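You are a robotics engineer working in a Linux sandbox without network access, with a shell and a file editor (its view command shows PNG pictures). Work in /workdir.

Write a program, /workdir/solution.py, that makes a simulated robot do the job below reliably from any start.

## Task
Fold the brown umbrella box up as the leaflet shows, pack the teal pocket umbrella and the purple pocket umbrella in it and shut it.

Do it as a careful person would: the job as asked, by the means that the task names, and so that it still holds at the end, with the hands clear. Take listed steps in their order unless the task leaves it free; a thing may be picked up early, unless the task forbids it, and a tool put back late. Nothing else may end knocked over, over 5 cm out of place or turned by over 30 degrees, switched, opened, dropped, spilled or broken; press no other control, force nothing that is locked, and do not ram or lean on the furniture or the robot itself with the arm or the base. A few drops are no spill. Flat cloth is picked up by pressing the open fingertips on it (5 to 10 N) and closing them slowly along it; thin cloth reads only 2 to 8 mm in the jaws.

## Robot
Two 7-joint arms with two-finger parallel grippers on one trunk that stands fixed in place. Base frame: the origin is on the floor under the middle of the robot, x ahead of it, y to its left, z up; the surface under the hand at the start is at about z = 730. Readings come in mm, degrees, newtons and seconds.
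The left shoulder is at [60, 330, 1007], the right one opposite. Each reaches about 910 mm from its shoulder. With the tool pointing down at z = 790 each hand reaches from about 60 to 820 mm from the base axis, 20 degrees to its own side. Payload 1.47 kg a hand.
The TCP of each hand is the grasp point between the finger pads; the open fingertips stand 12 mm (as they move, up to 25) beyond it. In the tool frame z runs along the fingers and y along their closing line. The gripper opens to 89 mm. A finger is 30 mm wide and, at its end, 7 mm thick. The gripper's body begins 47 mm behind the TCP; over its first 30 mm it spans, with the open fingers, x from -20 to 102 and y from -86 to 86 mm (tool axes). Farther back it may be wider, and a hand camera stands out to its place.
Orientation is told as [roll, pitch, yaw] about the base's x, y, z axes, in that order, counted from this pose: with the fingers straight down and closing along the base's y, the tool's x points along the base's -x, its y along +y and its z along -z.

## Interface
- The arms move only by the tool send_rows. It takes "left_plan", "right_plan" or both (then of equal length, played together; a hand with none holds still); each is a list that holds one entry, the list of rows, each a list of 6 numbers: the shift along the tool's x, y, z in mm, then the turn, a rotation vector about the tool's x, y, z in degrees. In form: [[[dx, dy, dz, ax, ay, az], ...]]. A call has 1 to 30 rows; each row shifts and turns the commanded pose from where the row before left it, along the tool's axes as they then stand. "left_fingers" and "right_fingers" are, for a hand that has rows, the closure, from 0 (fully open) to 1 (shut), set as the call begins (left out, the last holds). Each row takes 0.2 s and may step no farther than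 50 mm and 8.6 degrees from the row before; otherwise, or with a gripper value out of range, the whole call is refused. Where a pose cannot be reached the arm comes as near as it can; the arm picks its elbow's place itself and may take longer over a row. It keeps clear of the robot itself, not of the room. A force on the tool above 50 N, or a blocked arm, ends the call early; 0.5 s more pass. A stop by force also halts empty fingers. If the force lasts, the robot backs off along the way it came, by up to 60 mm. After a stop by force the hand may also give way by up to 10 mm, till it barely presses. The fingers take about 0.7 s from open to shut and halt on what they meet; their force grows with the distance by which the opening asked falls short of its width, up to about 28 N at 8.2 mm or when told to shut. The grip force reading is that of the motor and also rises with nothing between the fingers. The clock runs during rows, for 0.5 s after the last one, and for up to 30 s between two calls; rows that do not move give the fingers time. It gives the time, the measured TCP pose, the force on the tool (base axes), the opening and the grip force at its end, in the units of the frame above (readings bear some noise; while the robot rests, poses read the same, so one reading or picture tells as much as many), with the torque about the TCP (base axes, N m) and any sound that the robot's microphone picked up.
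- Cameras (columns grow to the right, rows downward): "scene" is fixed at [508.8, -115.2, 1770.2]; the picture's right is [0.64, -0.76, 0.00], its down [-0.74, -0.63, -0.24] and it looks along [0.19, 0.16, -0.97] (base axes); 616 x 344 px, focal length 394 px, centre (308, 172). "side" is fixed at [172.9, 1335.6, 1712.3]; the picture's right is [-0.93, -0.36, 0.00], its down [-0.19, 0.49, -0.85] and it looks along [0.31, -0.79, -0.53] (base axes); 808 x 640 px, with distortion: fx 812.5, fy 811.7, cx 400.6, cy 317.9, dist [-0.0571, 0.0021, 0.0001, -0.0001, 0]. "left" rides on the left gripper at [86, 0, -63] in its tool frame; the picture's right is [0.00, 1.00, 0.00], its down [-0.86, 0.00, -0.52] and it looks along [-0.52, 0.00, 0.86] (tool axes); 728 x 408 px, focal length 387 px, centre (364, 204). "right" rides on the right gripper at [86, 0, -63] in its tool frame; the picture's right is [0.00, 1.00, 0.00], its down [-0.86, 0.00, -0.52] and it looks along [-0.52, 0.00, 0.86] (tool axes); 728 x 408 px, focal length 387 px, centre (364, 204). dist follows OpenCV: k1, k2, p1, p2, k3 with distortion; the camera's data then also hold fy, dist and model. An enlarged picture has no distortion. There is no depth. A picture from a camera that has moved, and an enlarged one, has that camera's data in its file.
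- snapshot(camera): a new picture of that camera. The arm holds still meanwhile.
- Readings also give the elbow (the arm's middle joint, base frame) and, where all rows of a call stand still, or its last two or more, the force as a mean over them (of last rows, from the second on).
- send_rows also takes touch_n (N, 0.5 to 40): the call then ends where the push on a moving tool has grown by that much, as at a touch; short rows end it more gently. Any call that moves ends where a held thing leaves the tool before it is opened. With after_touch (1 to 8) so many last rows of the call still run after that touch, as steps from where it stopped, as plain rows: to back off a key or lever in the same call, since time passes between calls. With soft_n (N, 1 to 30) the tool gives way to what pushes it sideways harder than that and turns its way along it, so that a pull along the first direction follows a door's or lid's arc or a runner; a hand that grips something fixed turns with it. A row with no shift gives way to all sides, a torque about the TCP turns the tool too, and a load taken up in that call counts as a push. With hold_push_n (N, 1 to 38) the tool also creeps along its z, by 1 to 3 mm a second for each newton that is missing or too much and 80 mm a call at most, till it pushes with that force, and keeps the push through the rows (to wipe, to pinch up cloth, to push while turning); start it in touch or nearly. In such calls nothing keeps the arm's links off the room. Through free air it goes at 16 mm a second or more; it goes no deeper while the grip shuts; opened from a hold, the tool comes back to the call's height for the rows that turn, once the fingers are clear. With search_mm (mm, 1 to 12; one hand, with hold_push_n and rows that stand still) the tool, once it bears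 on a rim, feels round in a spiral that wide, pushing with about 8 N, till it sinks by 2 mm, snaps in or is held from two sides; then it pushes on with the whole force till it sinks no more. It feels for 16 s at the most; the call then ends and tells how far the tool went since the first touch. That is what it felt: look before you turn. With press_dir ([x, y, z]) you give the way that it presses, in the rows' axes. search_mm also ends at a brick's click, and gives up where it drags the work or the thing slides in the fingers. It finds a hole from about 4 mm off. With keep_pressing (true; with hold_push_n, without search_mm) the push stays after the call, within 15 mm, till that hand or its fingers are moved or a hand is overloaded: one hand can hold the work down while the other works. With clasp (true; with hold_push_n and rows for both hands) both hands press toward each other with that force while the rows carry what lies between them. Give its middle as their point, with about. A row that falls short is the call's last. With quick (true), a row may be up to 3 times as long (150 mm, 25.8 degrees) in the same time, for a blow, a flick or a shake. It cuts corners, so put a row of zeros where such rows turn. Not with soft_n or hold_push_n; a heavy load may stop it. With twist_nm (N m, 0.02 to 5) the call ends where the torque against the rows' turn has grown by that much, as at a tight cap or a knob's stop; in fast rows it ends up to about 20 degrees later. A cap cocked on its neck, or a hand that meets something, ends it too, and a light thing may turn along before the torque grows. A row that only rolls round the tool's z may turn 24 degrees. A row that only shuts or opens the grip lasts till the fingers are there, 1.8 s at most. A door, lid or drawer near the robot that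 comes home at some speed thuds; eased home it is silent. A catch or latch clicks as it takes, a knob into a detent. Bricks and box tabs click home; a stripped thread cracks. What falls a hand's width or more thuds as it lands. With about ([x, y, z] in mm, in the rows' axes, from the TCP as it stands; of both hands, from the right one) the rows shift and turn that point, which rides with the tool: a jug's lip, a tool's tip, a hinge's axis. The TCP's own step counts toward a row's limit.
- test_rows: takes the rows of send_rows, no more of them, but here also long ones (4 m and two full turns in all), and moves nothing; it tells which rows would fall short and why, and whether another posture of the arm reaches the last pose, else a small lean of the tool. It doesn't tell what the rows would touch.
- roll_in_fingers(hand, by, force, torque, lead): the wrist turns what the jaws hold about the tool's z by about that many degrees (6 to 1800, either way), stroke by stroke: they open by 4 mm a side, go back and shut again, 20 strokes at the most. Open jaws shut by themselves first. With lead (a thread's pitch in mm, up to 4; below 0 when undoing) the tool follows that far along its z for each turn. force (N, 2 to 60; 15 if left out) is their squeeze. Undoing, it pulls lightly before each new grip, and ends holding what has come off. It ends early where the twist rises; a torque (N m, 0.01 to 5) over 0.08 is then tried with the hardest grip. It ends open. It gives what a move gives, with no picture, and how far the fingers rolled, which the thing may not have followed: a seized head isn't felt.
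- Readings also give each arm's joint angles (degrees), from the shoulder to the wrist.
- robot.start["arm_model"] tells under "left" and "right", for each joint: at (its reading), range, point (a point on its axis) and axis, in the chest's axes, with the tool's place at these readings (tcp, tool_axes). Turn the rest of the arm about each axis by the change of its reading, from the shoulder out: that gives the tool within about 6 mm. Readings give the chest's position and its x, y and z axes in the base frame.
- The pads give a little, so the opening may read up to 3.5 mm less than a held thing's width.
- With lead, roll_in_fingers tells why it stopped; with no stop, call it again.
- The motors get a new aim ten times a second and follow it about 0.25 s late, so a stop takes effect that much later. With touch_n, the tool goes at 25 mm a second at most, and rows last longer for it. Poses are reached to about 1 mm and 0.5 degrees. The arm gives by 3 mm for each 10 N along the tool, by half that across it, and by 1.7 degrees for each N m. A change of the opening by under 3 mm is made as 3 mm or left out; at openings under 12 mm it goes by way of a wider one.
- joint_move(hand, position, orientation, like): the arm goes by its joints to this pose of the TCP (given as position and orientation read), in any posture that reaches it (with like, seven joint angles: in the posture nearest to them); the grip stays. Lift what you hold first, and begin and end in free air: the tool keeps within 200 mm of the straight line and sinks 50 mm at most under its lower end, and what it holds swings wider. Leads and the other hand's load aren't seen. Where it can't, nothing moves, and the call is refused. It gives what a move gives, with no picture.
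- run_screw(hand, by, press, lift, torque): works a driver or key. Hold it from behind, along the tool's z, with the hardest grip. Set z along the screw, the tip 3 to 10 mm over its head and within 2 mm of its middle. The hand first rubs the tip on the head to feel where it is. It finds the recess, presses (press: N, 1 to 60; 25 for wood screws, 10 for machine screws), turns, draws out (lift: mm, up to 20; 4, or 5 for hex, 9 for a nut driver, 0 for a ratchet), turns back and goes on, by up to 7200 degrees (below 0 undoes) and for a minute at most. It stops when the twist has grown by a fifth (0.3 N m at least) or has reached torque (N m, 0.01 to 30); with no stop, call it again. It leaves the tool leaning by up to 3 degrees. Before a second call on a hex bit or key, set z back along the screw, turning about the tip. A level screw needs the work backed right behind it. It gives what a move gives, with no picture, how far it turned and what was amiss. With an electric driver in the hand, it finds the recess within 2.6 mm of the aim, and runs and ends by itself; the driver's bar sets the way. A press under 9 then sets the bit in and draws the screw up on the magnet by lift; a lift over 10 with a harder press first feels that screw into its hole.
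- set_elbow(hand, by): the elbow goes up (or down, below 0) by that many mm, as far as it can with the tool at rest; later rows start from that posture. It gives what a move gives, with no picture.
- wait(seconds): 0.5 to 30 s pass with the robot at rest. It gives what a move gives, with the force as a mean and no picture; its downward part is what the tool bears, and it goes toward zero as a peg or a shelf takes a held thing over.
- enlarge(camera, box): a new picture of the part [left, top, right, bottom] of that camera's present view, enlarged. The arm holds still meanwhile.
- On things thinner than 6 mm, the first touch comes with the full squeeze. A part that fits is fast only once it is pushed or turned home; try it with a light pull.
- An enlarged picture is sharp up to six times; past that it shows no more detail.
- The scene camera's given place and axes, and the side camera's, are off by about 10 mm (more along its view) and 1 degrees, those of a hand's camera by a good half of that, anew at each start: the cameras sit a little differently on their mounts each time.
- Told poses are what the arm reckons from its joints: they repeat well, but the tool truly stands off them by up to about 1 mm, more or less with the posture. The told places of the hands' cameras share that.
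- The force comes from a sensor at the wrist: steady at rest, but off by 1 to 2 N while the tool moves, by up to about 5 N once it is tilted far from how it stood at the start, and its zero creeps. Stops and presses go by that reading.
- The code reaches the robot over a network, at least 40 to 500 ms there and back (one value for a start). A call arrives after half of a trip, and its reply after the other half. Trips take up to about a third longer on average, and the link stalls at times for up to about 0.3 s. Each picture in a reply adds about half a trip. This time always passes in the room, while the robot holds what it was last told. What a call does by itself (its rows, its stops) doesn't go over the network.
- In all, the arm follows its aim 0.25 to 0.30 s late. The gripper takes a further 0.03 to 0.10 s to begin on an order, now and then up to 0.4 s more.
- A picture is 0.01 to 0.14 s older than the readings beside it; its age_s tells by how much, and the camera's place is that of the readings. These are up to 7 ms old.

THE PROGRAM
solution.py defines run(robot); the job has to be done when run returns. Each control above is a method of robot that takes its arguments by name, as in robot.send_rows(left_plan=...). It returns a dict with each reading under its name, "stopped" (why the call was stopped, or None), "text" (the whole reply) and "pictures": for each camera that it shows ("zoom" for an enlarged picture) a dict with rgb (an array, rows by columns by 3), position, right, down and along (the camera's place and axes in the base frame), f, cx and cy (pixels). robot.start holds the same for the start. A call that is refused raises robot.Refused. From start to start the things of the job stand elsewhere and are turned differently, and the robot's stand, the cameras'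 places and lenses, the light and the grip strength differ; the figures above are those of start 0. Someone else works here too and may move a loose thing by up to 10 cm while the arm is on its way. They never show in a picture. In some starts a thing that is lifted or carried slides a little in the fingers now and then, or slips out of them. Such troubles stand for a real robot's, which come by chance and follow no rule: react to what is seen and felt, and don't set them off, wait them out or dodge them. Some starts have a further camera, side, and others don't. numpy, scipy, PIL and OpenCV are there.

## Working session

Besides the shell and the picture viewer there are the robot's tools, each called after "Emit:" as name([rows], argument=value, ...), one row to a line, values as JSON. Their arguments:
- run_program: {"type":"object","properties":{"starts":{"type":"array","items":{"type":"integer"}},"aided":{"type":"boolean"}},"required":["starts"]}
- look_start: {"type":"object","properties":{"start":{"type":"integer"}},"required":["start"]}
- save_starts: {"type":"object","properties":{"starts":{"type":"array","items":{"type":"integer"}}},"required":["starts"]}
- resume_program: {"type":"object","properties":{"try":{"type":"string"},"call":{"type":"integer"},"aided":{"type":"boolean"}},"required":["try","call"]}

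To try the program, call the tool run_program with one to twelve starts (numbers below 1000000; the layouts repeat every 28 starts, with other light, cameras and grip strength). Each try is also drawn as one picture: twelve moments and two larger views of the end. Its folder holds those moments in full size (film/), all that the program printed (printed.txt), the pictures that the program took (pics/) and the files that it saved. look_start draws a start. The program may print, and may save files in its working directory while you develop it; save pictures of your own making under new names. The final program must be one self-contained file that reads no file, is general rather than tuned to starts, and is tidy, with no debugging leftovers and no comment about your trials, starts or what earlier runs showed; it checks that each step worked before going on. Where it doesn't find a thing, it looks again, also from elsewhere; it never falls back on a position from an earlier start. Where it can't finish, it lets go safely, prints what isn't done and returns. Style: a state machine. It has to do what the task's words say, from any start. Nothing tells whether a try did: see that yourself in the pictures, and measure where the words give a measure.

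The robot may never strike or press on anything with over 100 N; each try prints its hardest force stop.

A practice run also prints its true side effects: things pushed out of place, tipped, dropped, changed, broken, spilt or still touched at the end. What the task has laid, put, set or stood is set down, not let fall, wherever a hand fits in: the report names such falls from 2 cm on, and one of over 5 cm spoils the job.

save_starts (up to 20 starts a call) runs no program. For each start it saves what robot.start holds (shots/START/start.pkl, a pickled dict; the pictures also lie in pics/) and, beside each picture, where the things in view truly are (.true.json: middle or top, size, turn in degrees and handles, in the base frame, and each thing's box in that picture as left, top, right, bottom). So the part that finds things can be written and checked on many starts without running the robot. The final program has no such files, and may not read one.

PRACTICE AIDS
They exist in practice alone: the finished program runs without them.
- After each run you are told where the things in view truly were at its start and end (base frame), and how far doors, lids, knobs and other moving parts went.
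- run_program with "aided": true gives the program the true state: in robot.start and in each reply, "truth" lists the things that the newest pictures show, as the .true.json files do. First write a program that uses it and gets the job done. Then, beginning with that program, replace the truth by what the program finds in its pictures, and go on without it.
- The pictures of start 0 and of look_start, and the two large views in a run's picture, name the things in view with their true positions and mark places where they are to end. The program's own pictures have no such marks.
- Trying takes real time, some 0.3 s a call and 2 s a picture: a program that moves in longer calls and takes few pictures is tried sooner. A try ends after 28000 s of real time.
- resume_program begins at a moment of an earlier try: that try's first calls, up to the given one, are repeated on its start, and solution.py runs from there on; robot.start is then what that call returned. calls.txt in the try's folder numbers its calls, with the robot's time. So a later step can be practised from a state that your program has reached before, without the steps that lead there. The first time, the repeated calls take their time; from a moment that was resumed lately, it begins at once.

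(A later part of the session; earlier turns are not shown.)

View /workdir/view/scenes0.png

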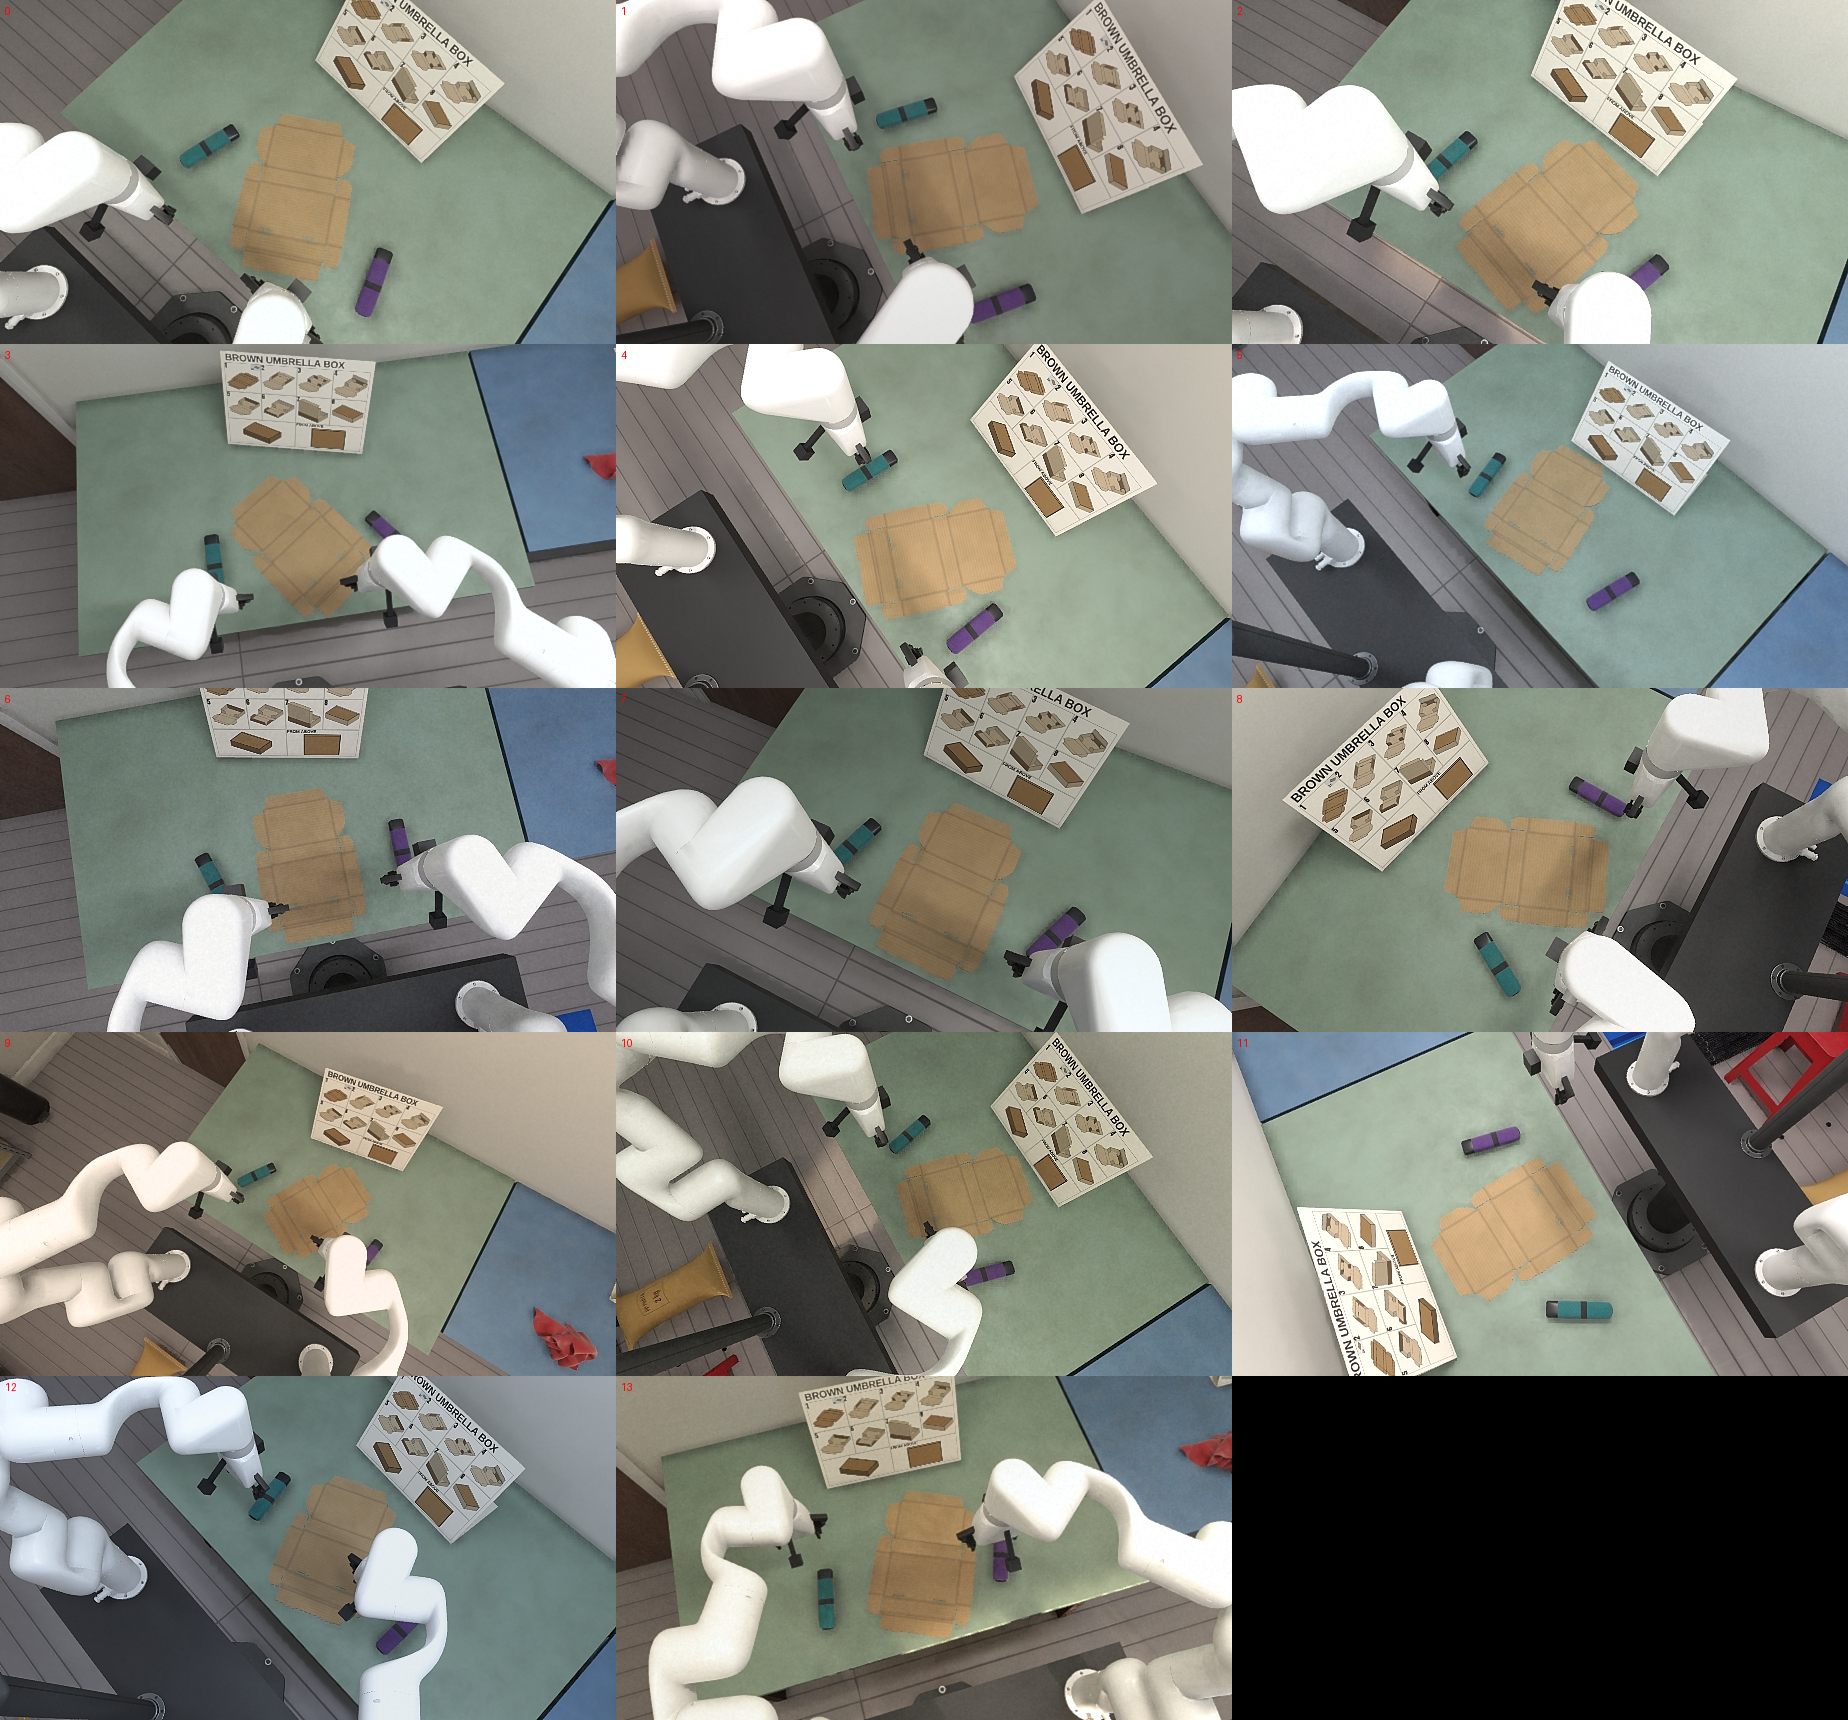

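View /workdir/view/scenes1.png

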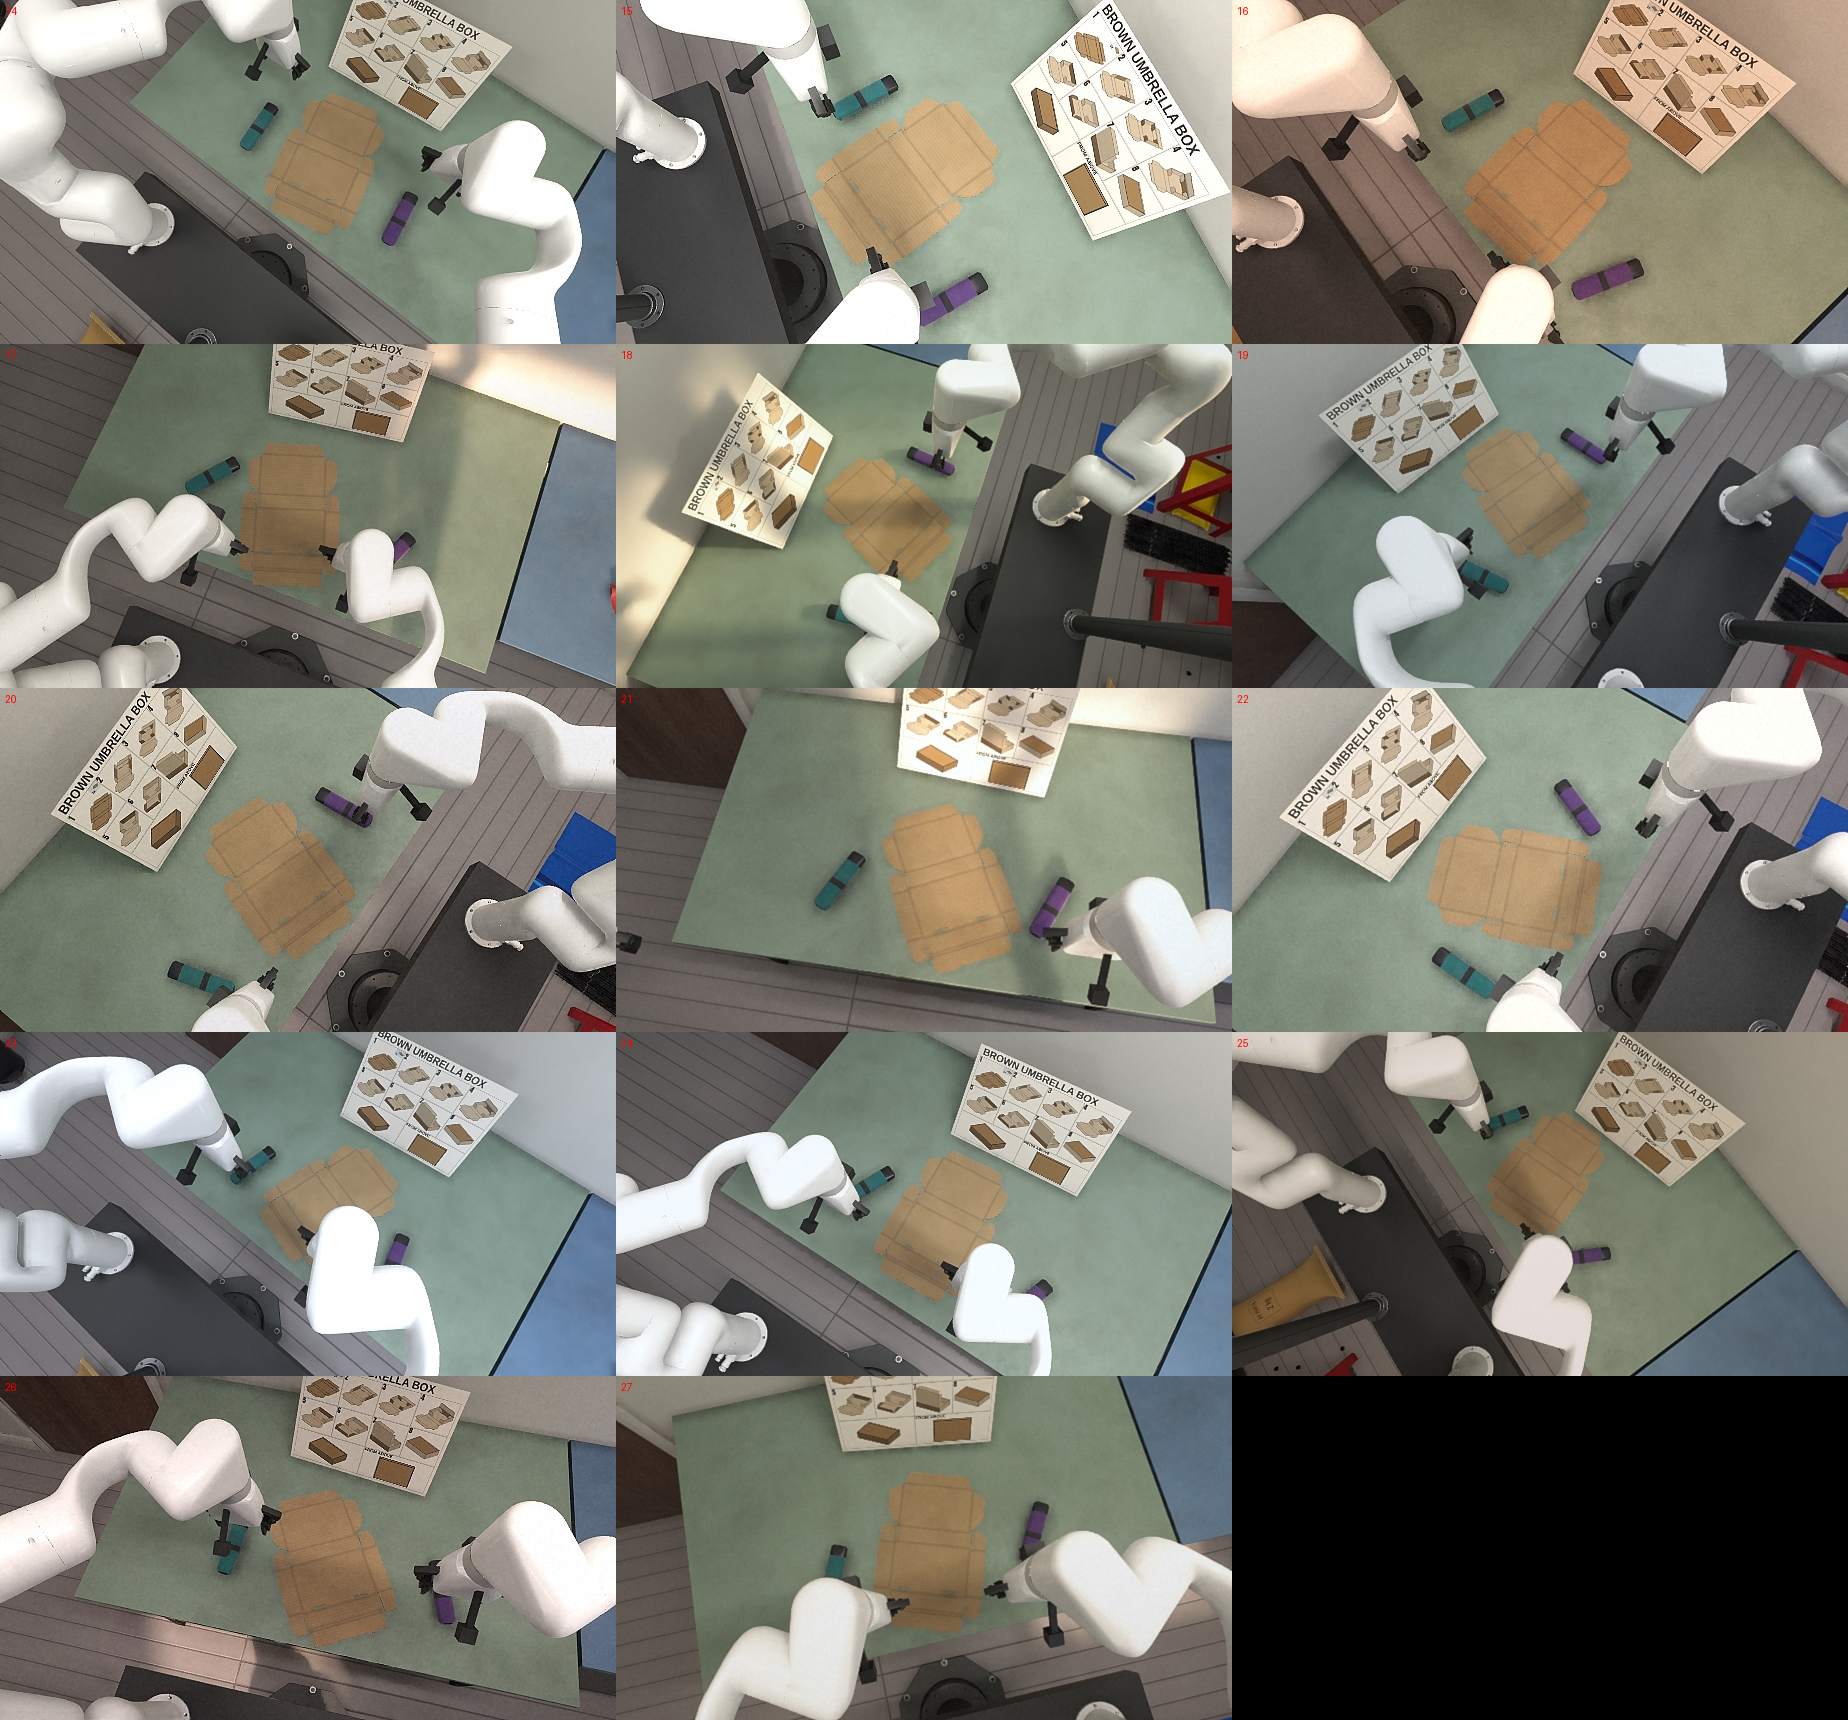

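```bash
cd /workdir; cat > solution.py <<'E'
import numpy as np
from PIL import Image
def run(robot):
    def z(cam,box,name):
        r=robot.enlarge(camera=cam,box=box)
        p=r['pictures']['zoom']
        print(name,{k:(v if k!='rgb' else v.shape) for k,v in p.items()}, r['time'])
        Image.fromarray(p['rgb']).save(name+'.png')
    z('scene',[210,0,390,115],'leaf')
    for i in range(4):
        for j in range(2):
            z('scene',[218+i*38,15+j*30,262+i*38,55+j*30],f'leaf_{j}{i}')
    z('scene',[220,115,390,285],'blank')
    print([a for a in dir(robot) if not a.startswith('_')])
E
```

```text
(no output)
```

Emit:
run_program(starts=[3], aided=true)

```text
start 3: the program crashed; ended at 1 s after 1 calls; force stops 0; side effects: none; picture: runs/003_start3/film.png
truly, at the start (base frame, mm): brown umbrella box middle [583.0, -110.0, 731.0], turned -54.0 degrees; teal pocket umbrella middle [597.0, 174.0, 744.0], turned -89.0 degrees; brown umbrella box inside top [584.0, -109.0, 733.0], turned -54.0 degrees; purple pocket umbrella middle [608.0, -343.0, 744.0], turned -53.0 degrees; brown umbrella box left side middle [511.0, -10.0, 731.0], turned to 0.0 degrees (shut 90.0, open 0.0); brown umbrella box left back ear middle [583.0, 41.0, 731.0], turned to 0.0 degrees (shut 90.0, open 0.0); brown umbrella box inner wall middle [471.0, -190.0, 731.0], turned to 0.0 degrees (shut 90.0, open 0.0); brown umbrella box wall top middle [491.0, -176.0, 731.0], turned to -0.0 degrees (shut 90.0, open 0.0); brown umbrella box front wall middle [511.0, -161.0, 731.0], turned to -0.0 degrees (shut 90.0, open 0.0); brown umbrella box left front ear middle [438.0, -62.0, 731.0], turned to -0.0 degrees (shut 90.0, open 0.0); brown umbrella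 box right front ear middle [581.0, -262.0, 731.0], turned to -0.0 degrees (shut 90.0, open 0.0); brown umbrella box left lid wing middle [659.0, 83.0, 731.0], turned to 0.0 degrees (shut 90.0, open 0.0); brown umbrella box right side middle [655.0, -210.0, 731.0], turned to 0.0 degrees (shut 90.0, open 0.0); brown umbrella box back wall middle [655.0, -59.0, 731.0], turned to -0.0 degrees (shut 90.0, open 0.0); brown umbrella box lid middle [722.0, -10.0, 731.0], turned to -0.0 degrees (shut 90.0, open 0.0); brown umbrella box right back ear middle [726.0, -159.0, 731.0], turned to 0.0 degrees (shut 90.0, open 0.0)
truly, at the end (base frame, mm): brown umbrella box middle [583.0, -110.0, 731.0], turned -54.0 degrees; teal pocket umbrella middle [597.0, 174.0, 744.0], turned -89.0 degrees; brown umbrella box inside top [584.0, -109.0, 733.0], turned -54.0 degrees; purple pocket umbrella middle [608.0, -343.0, 744.0], turned -53.0 degrees; brown umbrella box left side middle [511.0, -10.0, 731.0], turned to 0.0 degrees (shut 90.0, open 0.0); brown umbrella box left back ear middle [583.0, 41.0, 731.0], turned to 0.0 degrees (shut 90.0, open 0.0); brown umbrella box inner wall middle [471.0, -190.0, 731.0], turned to 0.0 degrees (shut 90.0, open 0.0); brown umbrella box wall top middle [491.0, -176.0, 731.0], turned to -0.0 degrees (shut 90.0, open 0.0); brown umbrella box front wall middle [511.0, -161.0, 731.0], turned to -0.0 degrees (shut 90.0, open 0.0); brown umbrella box left front ear middle [438.0, -62.0, 731.0], turned to -0.0 degrees (shut 90.0, open 0.0); brown umbrella box right front ear middle [581.0, -262.0, 731.0], turned to -0.0 degrees (shut 90.0, open 0.0); brown umbrella box left lid wing middle [659.0, 83.0, 731.0], turned to 0.0 degrees (shut 90.0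, open 0.0); brown umbrella box right side middle [655.0, -210.0, 731.0], turned to 0.0 degrees (shut 90.0, open 0.0); brown umbrella box back wall middle [655.0, -59.0, 731.0], turned to -0.0 degrees (shut 90.0, open 0.0); brown umbrella box lid middle [722.0, -10.0, 731.0], turned to -0.0 degrees (shut 90.0, open 0.0); brown umbrella box right back ear middle [726.0, -159.0, 731.0], turned to 0.0 degrees (shut 90.0, open 0.0)
truly, parts that move: brown umbrella box left side turns from 90 (shut) to 0 (open) degrees: 0 at the start, 0 to 0 on the way, 0 at the end; brown umbrella box left back ear turns from 90 (shut) to 0 (open) degrees: 0 at the start, 0 to 0 on the way, 0 at the end; brown umbrella box inner wall turns from 90 (shut) to 0 (open) degrees: 0 at the start, 0 to 0 on the way, 0 at the end; brown umbrella box wall top turns from 90 (shut) to 0 (open) degrees: -0 at the start, -0 to -0 on the way, -0 at the end; brown umbrella box front wall turns from 90 (shut) to 0 (open) degrees: -0 at the start, -0 to -0 on the way, -0 at the end; brown umbrella box left front ear turns from 90 (shut) to 0 (open) degrees: -0 at the start, -0 to -0 on the way, -0 at the end; brown umbrella box right front ear turns from 90 (shut) to 0 (open) degrees: -0 at the start, -0 to -0 on the way, -0 at the end; brown umbrella box left lid wing turns from 90 (shut) to 0 (open) degrees: 0 at the start, 0 to 0 on the way, 0 at the end
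Traceback (most recent call last):
  File "solution.py", line 9, in run
    z('scene',[210,0,390,115],'leaf')
    ~^^^^^^^^^^^^^^^^^^^^^^^^^^^^^^^^
  File "solution.py", line 7, in z
    print(name,{k:(v if k!='rgb' else v.shape) for k,v in p.items()}, r['time'])
                                                                      ~^^^^^^^^
KeyError: 'time'
```

```bash
cd /workdir; sed -i "s/, r\['time'\])/, list(r), r['text'][:300])/" solution.py; ls -R runs | head -30
```

```text
runs:
003_start3

runs/003_start3:
calls.txt
film
film.png
pics
printed.txt
solution.py

runs/003_start3/film:
00_0s.png
01_0s.png
02_0s.png
03_0s.png
04_0s.png
05_0s.png
06_1s.png
07_1s.png
08_1s.png
09_1s.png
10_1s.png
11_1s.png

runs/003_start3/pics:
000_left.json
000_left.png
000_right.json
000_right.png
```

Emit:
run_program(starts=[3], aided=true)

```text
start 3: the program ran to its end; ended at 9 s after 10 calls; force stops 0; side effects: none; picture: runs/004_start3/film.png
truly, at the start (base frame, mm): brown umbrella box middle [583.0, -110.0, 731.0], turned -54.0 degrees; teal pocket umbrella middle [597.0, 174.0, 744.0], turned -89.0 degrees; brown umbrella box inside top [584.0, -109.0, 733.0], turned -54.0 degrees; purple pocket umbrella middle [608.0, -343.0, 744.0], turned -53.0 degrees; brown umbrella box left side middle [511.0, -10.0, 731.0], turned to 0.0 degrees (shut 90.0, open 0.0); brown umbrella box left back ear middle [583.0, 41.0, 731.0], turned to 0.0 degrees (shut 90.0, open 0.0); brown umbrella box inner wall middle [471.0, -190.0, 731.0], turned to 0.0 degrees (shut 90.0, open 0.0); brown umbrella box wall top middle [491.0, -176.0, 731.0], turned to -0.0 degrees (shut 90.0, open 0.0); brown umbrella box front wall middle [511.0, -161.0,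 731.0], turned to -0.0 degrees (shut 90.0, open 0.0); brown umbrella box left front ear middle [438.0, -62.0, 731.0], turned to -0.0 degrees (shut 90.0, open 0.0); brown umbrella box right front ear middle [581.0, -262.0, 731.0], turned to -0.0 degrees (shut 90.0, open 0.0); brown umbrella box left lid wing middle [659.0, 83.0, 731.0], turned to 0.0 degrees (shut 90.0, open 0.0); brown umbrella box right side middle [655.0, -210.0, 731.0], turned to 0.0 degrees (shut 90.0, open 0.0); brown umbrella box back wall middle [655.0, -59.0, 731.0], turned to -0.0 degrees (shut 90.0, open 0.0); brown umbrella box lid middle [722.0, -10.0, 731.0], turned to -0.0 degrees (shut 90.0, open 0.0); brown umbrella box right back ear middle [726.0, -159.0, 731.0], turned to 0.0 degrees (shut 90.0, open 0.0)
truly, at the end (base frame, mm): brown umbrella box middle [583.0, -110.0, 731.0], turned -54.0 degrees; teal pocket umbrella middle [597.0, 174.0, 744.0], turned -89.0 degrees; brown umbrella box inside top [584.0, -109.0, 733.0], turned -54.0 degrees; purple pocket umbrella middle [608.0, -343.0, 744.0], turned -53.0 degrees; brown umbrella box left side middle [511.0, -10.0, 731.0], turned to 0.0 degrees (shut 90.0, open 0.0); brown umbrella box left back ear middle [583.0, 41.0, 731.0], turned to 0.0 degrees (shut 90.0, open 0.0); brown umbrella box inner wall middle [471.0, -190.0, 731.0], turned to 0.0 degrees (shut 90.0, open 0.0); brown umbrella box wall top middle [491.0, -176.0, 731.0], turned to -0.0 degrees (shut 90.0, open 0.0); brown umbrella box front wall middle [511.0, -161.0, 731.0], turned to -0.0 degrees (shut 90.0, open 0.0); brown umbrella box left front ear middle [438.0, -62.0, 731.0], turned to -0.0 degrees (shut 90.0, open 0.0); brown umbrella box right front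 ear middle [581.0, -262.0, 731.0], turned to -0.0 degrees (shut 90.0, open 0.0); brown umbrella box left lid wing middle [659.0, 83.0, 731.0], turned to 0.0 degrees (shut 90.0, open 0.0); brown umbrella box right side middle [655.0, -210.0, 731.0], turned to 0.0 degrees (shut 90.0, open 0.0); brown umbrella box back wall middle [655.0, -59.0, 731.0], turned to -0.0 degrees (shut 90.0, open 0.0); brown umbrella box lid middle [722.0, -10.0, 731.0], turned to -0.0 degrees (shut 90.0, open 0.0); brown umbrella box right back ear middle [726.0, -159.0, 731.0], turned to 0.0 degrees (shut 90.0, open 0.0)
truly, parts that move: brown umbrella box left side turns from 90 (shut) to 0 (open) degrees: 0 at the start, 0 to 0 on the way, 0 at the end; brown umbrella box left back ear turns from 90 (shut) to 0 (open) degrees: 0 at the start, 0 to 0 on the way, 0 at the end; brown umbrella box inner wall turns from 90 (shut) to 0 (open) degrees: 0 at the start, 0 to 0 on the way, 0 at the end; brown umbrella box wall top turns from 90 (shut) to 0 (open) degrees: -0 at the start, -0 to -0 on the way, -0 at the end; brown umbrella box front wall turns from 90 (shut) to 0 (open) degrees: -0 at the start, -0 to -0 on the way, -0 at the end; brown umbrella box left front ear turns from 90 (shut) to 0 (open) degrees: -0 at the start, -0 to -0 on the way, -0 at the end; brown umbrella box right front ear turns from 90 (shut) to 0 (open) degrees: -0 at the start, -0 to -0 on the way, -0 at the end; brown umbrella box left lid wing turns from 90 (shut) to 0 (open) degrees: 0 at the start, 0 to 0 on the way, 0 at the end
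n', 'truth', 'pictures'] 8.60 times; it has an f, cx and cy of its own
leaf_11 {'position': array([ 286.5,  -39.4, 2082.5]), 'right': array([-0.1319, -0.9913,  0.    ]), 'down': array([-0.9507,  0.1265, -0.2832]), 'along': array([ 0.2807, -0.0373, -0.9591]), 'f': 4064.1, 'cx': 566.0, 'cy': 1092.2, 'age_s': 0.111, 'rgb': (344, 616, 3)} ['stopped', 'text', '8.60 times; it has an f, cx and cy of its own', 'truth', 'pictures'] 8.60 times; it has an f, cx and cy of its own
leaf_02 {'position': array([ 286.5,  -39.4, 2082.5]), 'right': array([-0.1319, -0.9913,  0.    ]), 'down': array([-0.9507,  0.1265, -0.2832]), 'along': array([ 0.2807, -0.0373, -0.9591]), 'f': 4064.1, 'cx': 239.2, 'cy': 1350.2, 'age_s': 0.116, 'rgb': (344, 616, 3)} ['stopped', 'text', '8.60 times; it has an f, cx and cy of its own', 'truth', 'pictures'] 8.60 times; it has an f, cx and cy of its own
leaf_12 {'position': array([ 286.5,  -39.4, 2082.5]), 'right': array([-0.1319, -0.9913,  0.    ]), 'down': array([-0.9507,  0.1265, -0.2832]), 'along': array([ 0.2807, -0.0373, -0.9591]), 'f': 4064.1, 'cx': 239.2, 'cy': 1092.2, 'age_s': 0.102, 'rgb': (344, 616, 3)} ['stopped', 'text', '8.60 times; it has an f, cx and cy of its own', 'truth', 'pictures'] 8.60 times; it has an f, cx and cy of its own
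leaf_03 {'position': array([ 286.5,  -39.4, 2082.5]), 'right': array([-0.1319, -0.9913,  0.    ]), 'down': array([-0.9507,  0.1265, -0.2832]), 'along': array([ 0.2807, -0.0373, -0.9591]), 'f': 4064.1, 'cx': -87.6, 'cy': 1350.2, 'age_s': 0.125, 'rgb': (344, 616, 3)} ['stopped', 'text', '8.60 times; it has an f, cx and cy of its own', 'truth', 'pictures'] 8.60 times; it has an f, cx and cy of its own
leaf_13 {'position': array([ 286.5,  -39.4, 2082.5]), 'right': array([-0.1319, -0.9913,  0.    ]), 'down': array([-0.9507,  0.1265, -0.2832]), 'along': array([ 0.2807, -0.0373, -0.9591]), 'f': 4064.1, 'cx': -87.6, 'cy': 1092.2, 'age_s': 0.124, 'rgb': (344, 616, 3)} ['stopped', 'text', '8.60 times; it has an f, cx and cy of its own', 'truth', 'pictures'] 8.60 times; it has an f, cx and cy of its own
blank {'position': array([ 286.5,  -39.4, 2082.5]), 'right': array([-0.1319, -0.9913,  0.    ]), 'down': array([-0.9507,  0.1265, -0.2832]), 'along': array([ 0.2807, -0.0373, -0.9591]), 'f': 956.3, 'cx': 314.1, 'cy': 115.3, 'age_s': 0.123, 'rgb': (344, 616, 3)} ['stopped', 'text', '2.02 times; it has an f, cx and cy of its own', 'truth', 'pictures'] 2.02 times; it has an f, cx and cy of its own
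['Refused', 'start']
```

```bash
cd /workdir; ls runs/004_start3 runs/004_start3/*/; cd runs/004_start3; python3 -c "
from PIL import Image
W=Image.new('RGB',(616*3,344*3))
W.paste(Image.open('leaf.png'),(0,0))
k=1
for j in range(2):
  for i in range(4):
    W.paste(Image.open(f'leaf_{j}{i}.png'),((k%3)*616,(k//3)*344)); k+=1
W.save('/workdir/view/leaf.png')
"
```

```text
runs/004_start3:
blank.png
calls.txt
film
film.png
leaf.png
leaf_00.png
leaf_01.png
leaf_02.png
leaf_03.png
leaf_10.png
leaf_11.png
leaf_12.png
leaf_13.png
pics
printed.txt
solution.py

runs/004_start3/film/:
00_0s.png
01_0s.png
02_0s.png
03_6s.png
04_6s.png
05_6s.png
06_6s.png
07_6s.png
08_6s.png
09_9s.png
10_9s.png
11_9s.png

runs/004_start3/pics/:
000_left.json
000_left.png
000_right.json
000_right.png
000_scene.json
000_scene.png
000_side.json
000_side.png
001_zoom.json
001_zoom.png
002_zoom.json
002_zoom.png
003_zoom.json
003_zoom.png
004_zoom.json
004_zoom.png
005_zoom.json
005_zoom.png
006_zoom.json
006_zoom.png
007_zoom.json
007_zoom.png
009_zoom.json
009_zoom.png
010_zoom.json
010_zoom.png
011_zoom.json
011_zoom.png
```

View /workdir/view/leaf.png

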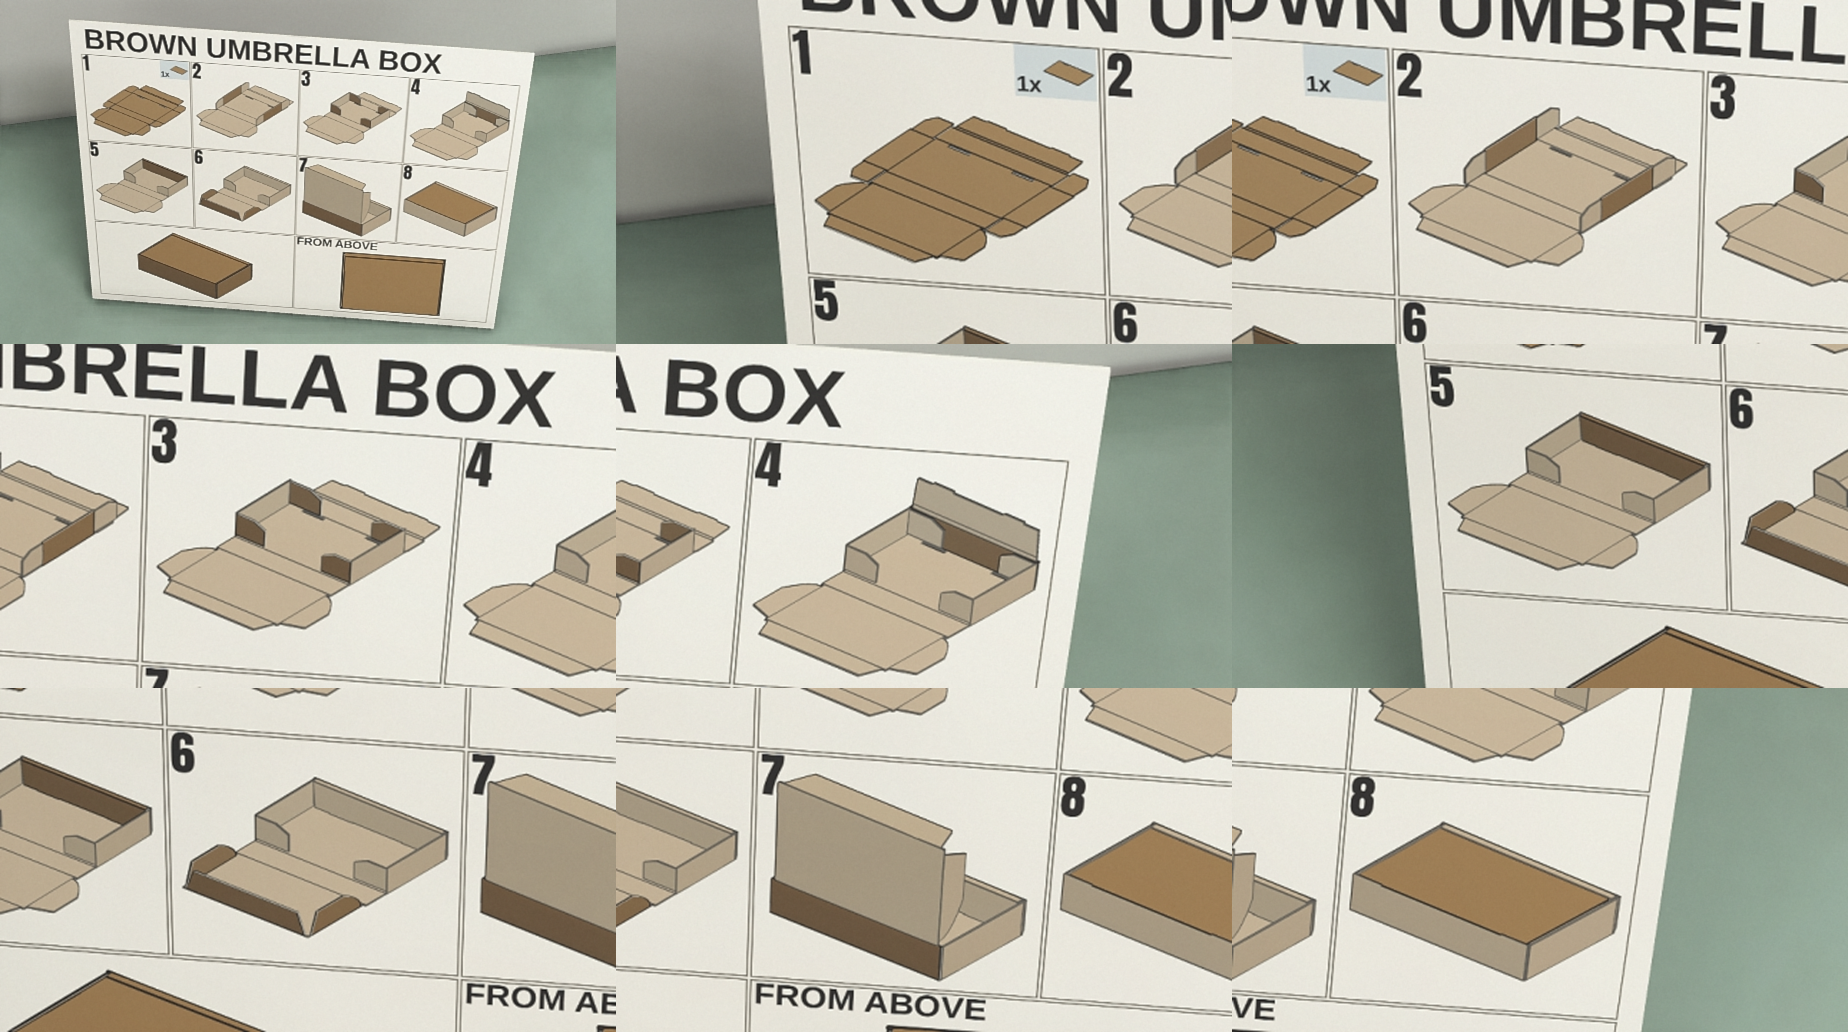

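```bash
cd /workdir; cat > tools/geo.py <<'E'
import json,glob,pickle,numpy as np, collections
acc=collections.defaultdict(list)
for i in range(28):
    T={}
    for f in glob.glob(f'shots/{i}/pics/*.true.json'):
        for t in json.load(open(f))['things']: T[t['name']]=t
    b=T['brown umbrella box']
    c=np.array(b['centre']); 
    # fit angle
    a=np.radians(b['yaw']+90)
    R=np.array([[np.cos(a),np.sin(a),0],[-np.sin(a),np.cos(a),0],[0,0,1]])
    for n,t in T.items():
        if 'box' in n:
            for k in ('centre','pivot','top'):
                if k in t: acc[n[13:],k].append(R@(np.array(t[k])-c))
            if 'handles' in t: acc[n[13:],'h'].append(R@(np.array(t['handles'][0])-c))
            if 'axis' in t: acc[n[13:],'axis'].append(R@np.array(t['axis']))
            if 'shut_open' in t: acc[n[13:],'so'].append(t['shut_open'])
    if i==14: print(T['box leaflet'])
for k in sorted(acc): print(k,len(acc[k]),np.round(np.mean(acc[k],0),1))
E
python3 tools/geo.py
```

```text
{'name': 'box leaflet', 'centre': [906.0, 23.0, 863.0], 'size': [420.0, 193.0, 265.0], 'yaw': -86.0, 'tilt': 0, 'foot_top_z': [730.0, 995.0], 'box': [0, 280, 350, 408]}
('', 'centre') 1 [413.7 -97.6 132. ]
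('a box', 'centre') 28 [0. 0. 0.]
('a box back wall', 'axis') 28 [-0. -1.  0.]
('a box back wall', 'centre') 28 [88.3  0.   0. ]
('a box back wall', 'pivot') 28 [66.6 -0.1  0. ]
('a box back wall', 'so') 28 [90.  0.]
('a box front wall', 'axis') 27 [0. 1. 0.]
('a box front wall', 'centre') 27 [-88.3   0.1   0. ]
('a box front wall', 'pivot') 27 [-66.7   0.1   0. ]
('a box front wall', 'so') 27 [90.  0.]
('a box inner wall', 'axis') 27 [0. 1. 0.]
('a box inner wall', 'centre') 27 [-137.7    0.2    0. ]
('a box inner wall', 'h') 27 [-150.7    0.2    0. ]
('a box inner wall', 'pivot') 27 [-116.5    0.2    0. ]
('a box inner wall', 'so') 27 [90.  0.]
('a box inside', 'top') 28 [1.7 0.1 2. ]
('a box left back ear', 'axis') 26 [-0. -1.  0.]
('a box left back ear', 'centre') 26 [ 87.8 122.8   0. ]
('a box left back ear', 'h') 26 [106.  113.9   0. ]
('a box left back ear', 'pivot') 26 [ 63.4 123.7   0. ]
('a box left back ear', 'so') 26 [90.  0.]
('a box left front ear', 'axis') 28 [0. 1. 0.]
('a box left front ear', 'centre') 28 [-90.1 123.    0. ]
('a box left front ear', 'h') 28 [-111.2  114.3    0. ]
('a box left front ear', 'pivot') 28 [-63.1 123.8   0. ]
('a box left front ear', 'so') 28 [90.  0.]
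('a box left lid wing', 'axis') 18 [ 1. -0.  0.]
('a box left lid wing', 'centre') 18 [174.2 112.6   0. ]
('a box left lid wing', 'h') 18 [183.8 123.6   0. ]
('a box left lid wing', 'pivot') 18 [171.6  96.7   0. ]
('a box left lid wing', 'so') 18 [90.  0.]
('a box left side', 'axis') 27 [ 1. -0.  0.]
('a box left side', 'centre') 27 [  0.2 123.2   0. ]
('a box left side', 'pivot') 27 [  0.2 101.6   0. ]
('a box left side', 'so') 27 [90.  0.]
('a box lid', 'axis') 15 [-0. -1.  0.]
('a box lid', 'centre') 15 [171.3  -0.2   0. ]
('a box lid', 'pivot') 15 [ 1.097e+02 -1.000e-01  0.000e+00]
('a box lid', 'so') 15 [90.  0.]
('a box lid flap', 'axis') 3 [-0. -1.  0.]
('a box lid flap', 'centre') 3 [249.7  -0.3   0. ]
('a box lid flap', 'h') 3 [259.7  -0.5   0. ]
('a box lid flap', 'pivot') 3 [232.6  -0.4   0. ]
('a box lid flap', 'so') 3 [90.  0.]
('a box right back ear', 'axis') 25 [-0. -1.  0.]
('a box right back ear', 'centre') 25 [  87.5 -122.9    0. ]
('a box right back ear', 'h') 25 [ 105.6 -118.9    0. ]
('a box right back ear', 'pivot') 25 [  63.1 -123.7    0. ]
('a box right back ear', 'so') 25 [90.  0.]
('a box right front ear', 'axis') 27 [0. 1. 0.]
('a box right front ear', 'centre') 27 [ -90.4 -122.9    0. ]
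('a box right front ear', 'h') 27 [-111.3 -118.7    0. ]
('a box right front ear', 'pivot') 27 [ -63.3 -123.6    0. ]
('a box right front ear', 'so') 27 [90.  0.]
('a box right lid wing', 'axis') 17 [-1.  0.  0.]
('a box right lid wing', 'centre') 17 [ 173.9 -113.3    0. ]
('a box right lid wing', 'h') 17 [ 183.4 -124.3    0. ]
('a box right lid wing', 'pivot') 17 [171.2 -97.2   0. ]
('a box right lid wing', 'so') 17 [90.  0.]
('a box right side', 'axis') 27 [-1.  0.  0.]
('a box right side', 'centre') 27 [-1.000e-01 -1.231e+02  0.000e+00]
('a box right side', 'pivot') 27 [  -0.2 -101.4    0. ]
('a box right side', 'so') 27 [90.  0.]
('a box wall top', 'axis') 27 [0. 1. 0.]
('a box wall top', 'centre') 27 [-1.132e+02  1.000e-01  0.000e+00]
('a box wall top', 'pivot') 27 [-109.5    0.2    0. ]
('a box wall top', 'so') 27 [90.  0.]
```

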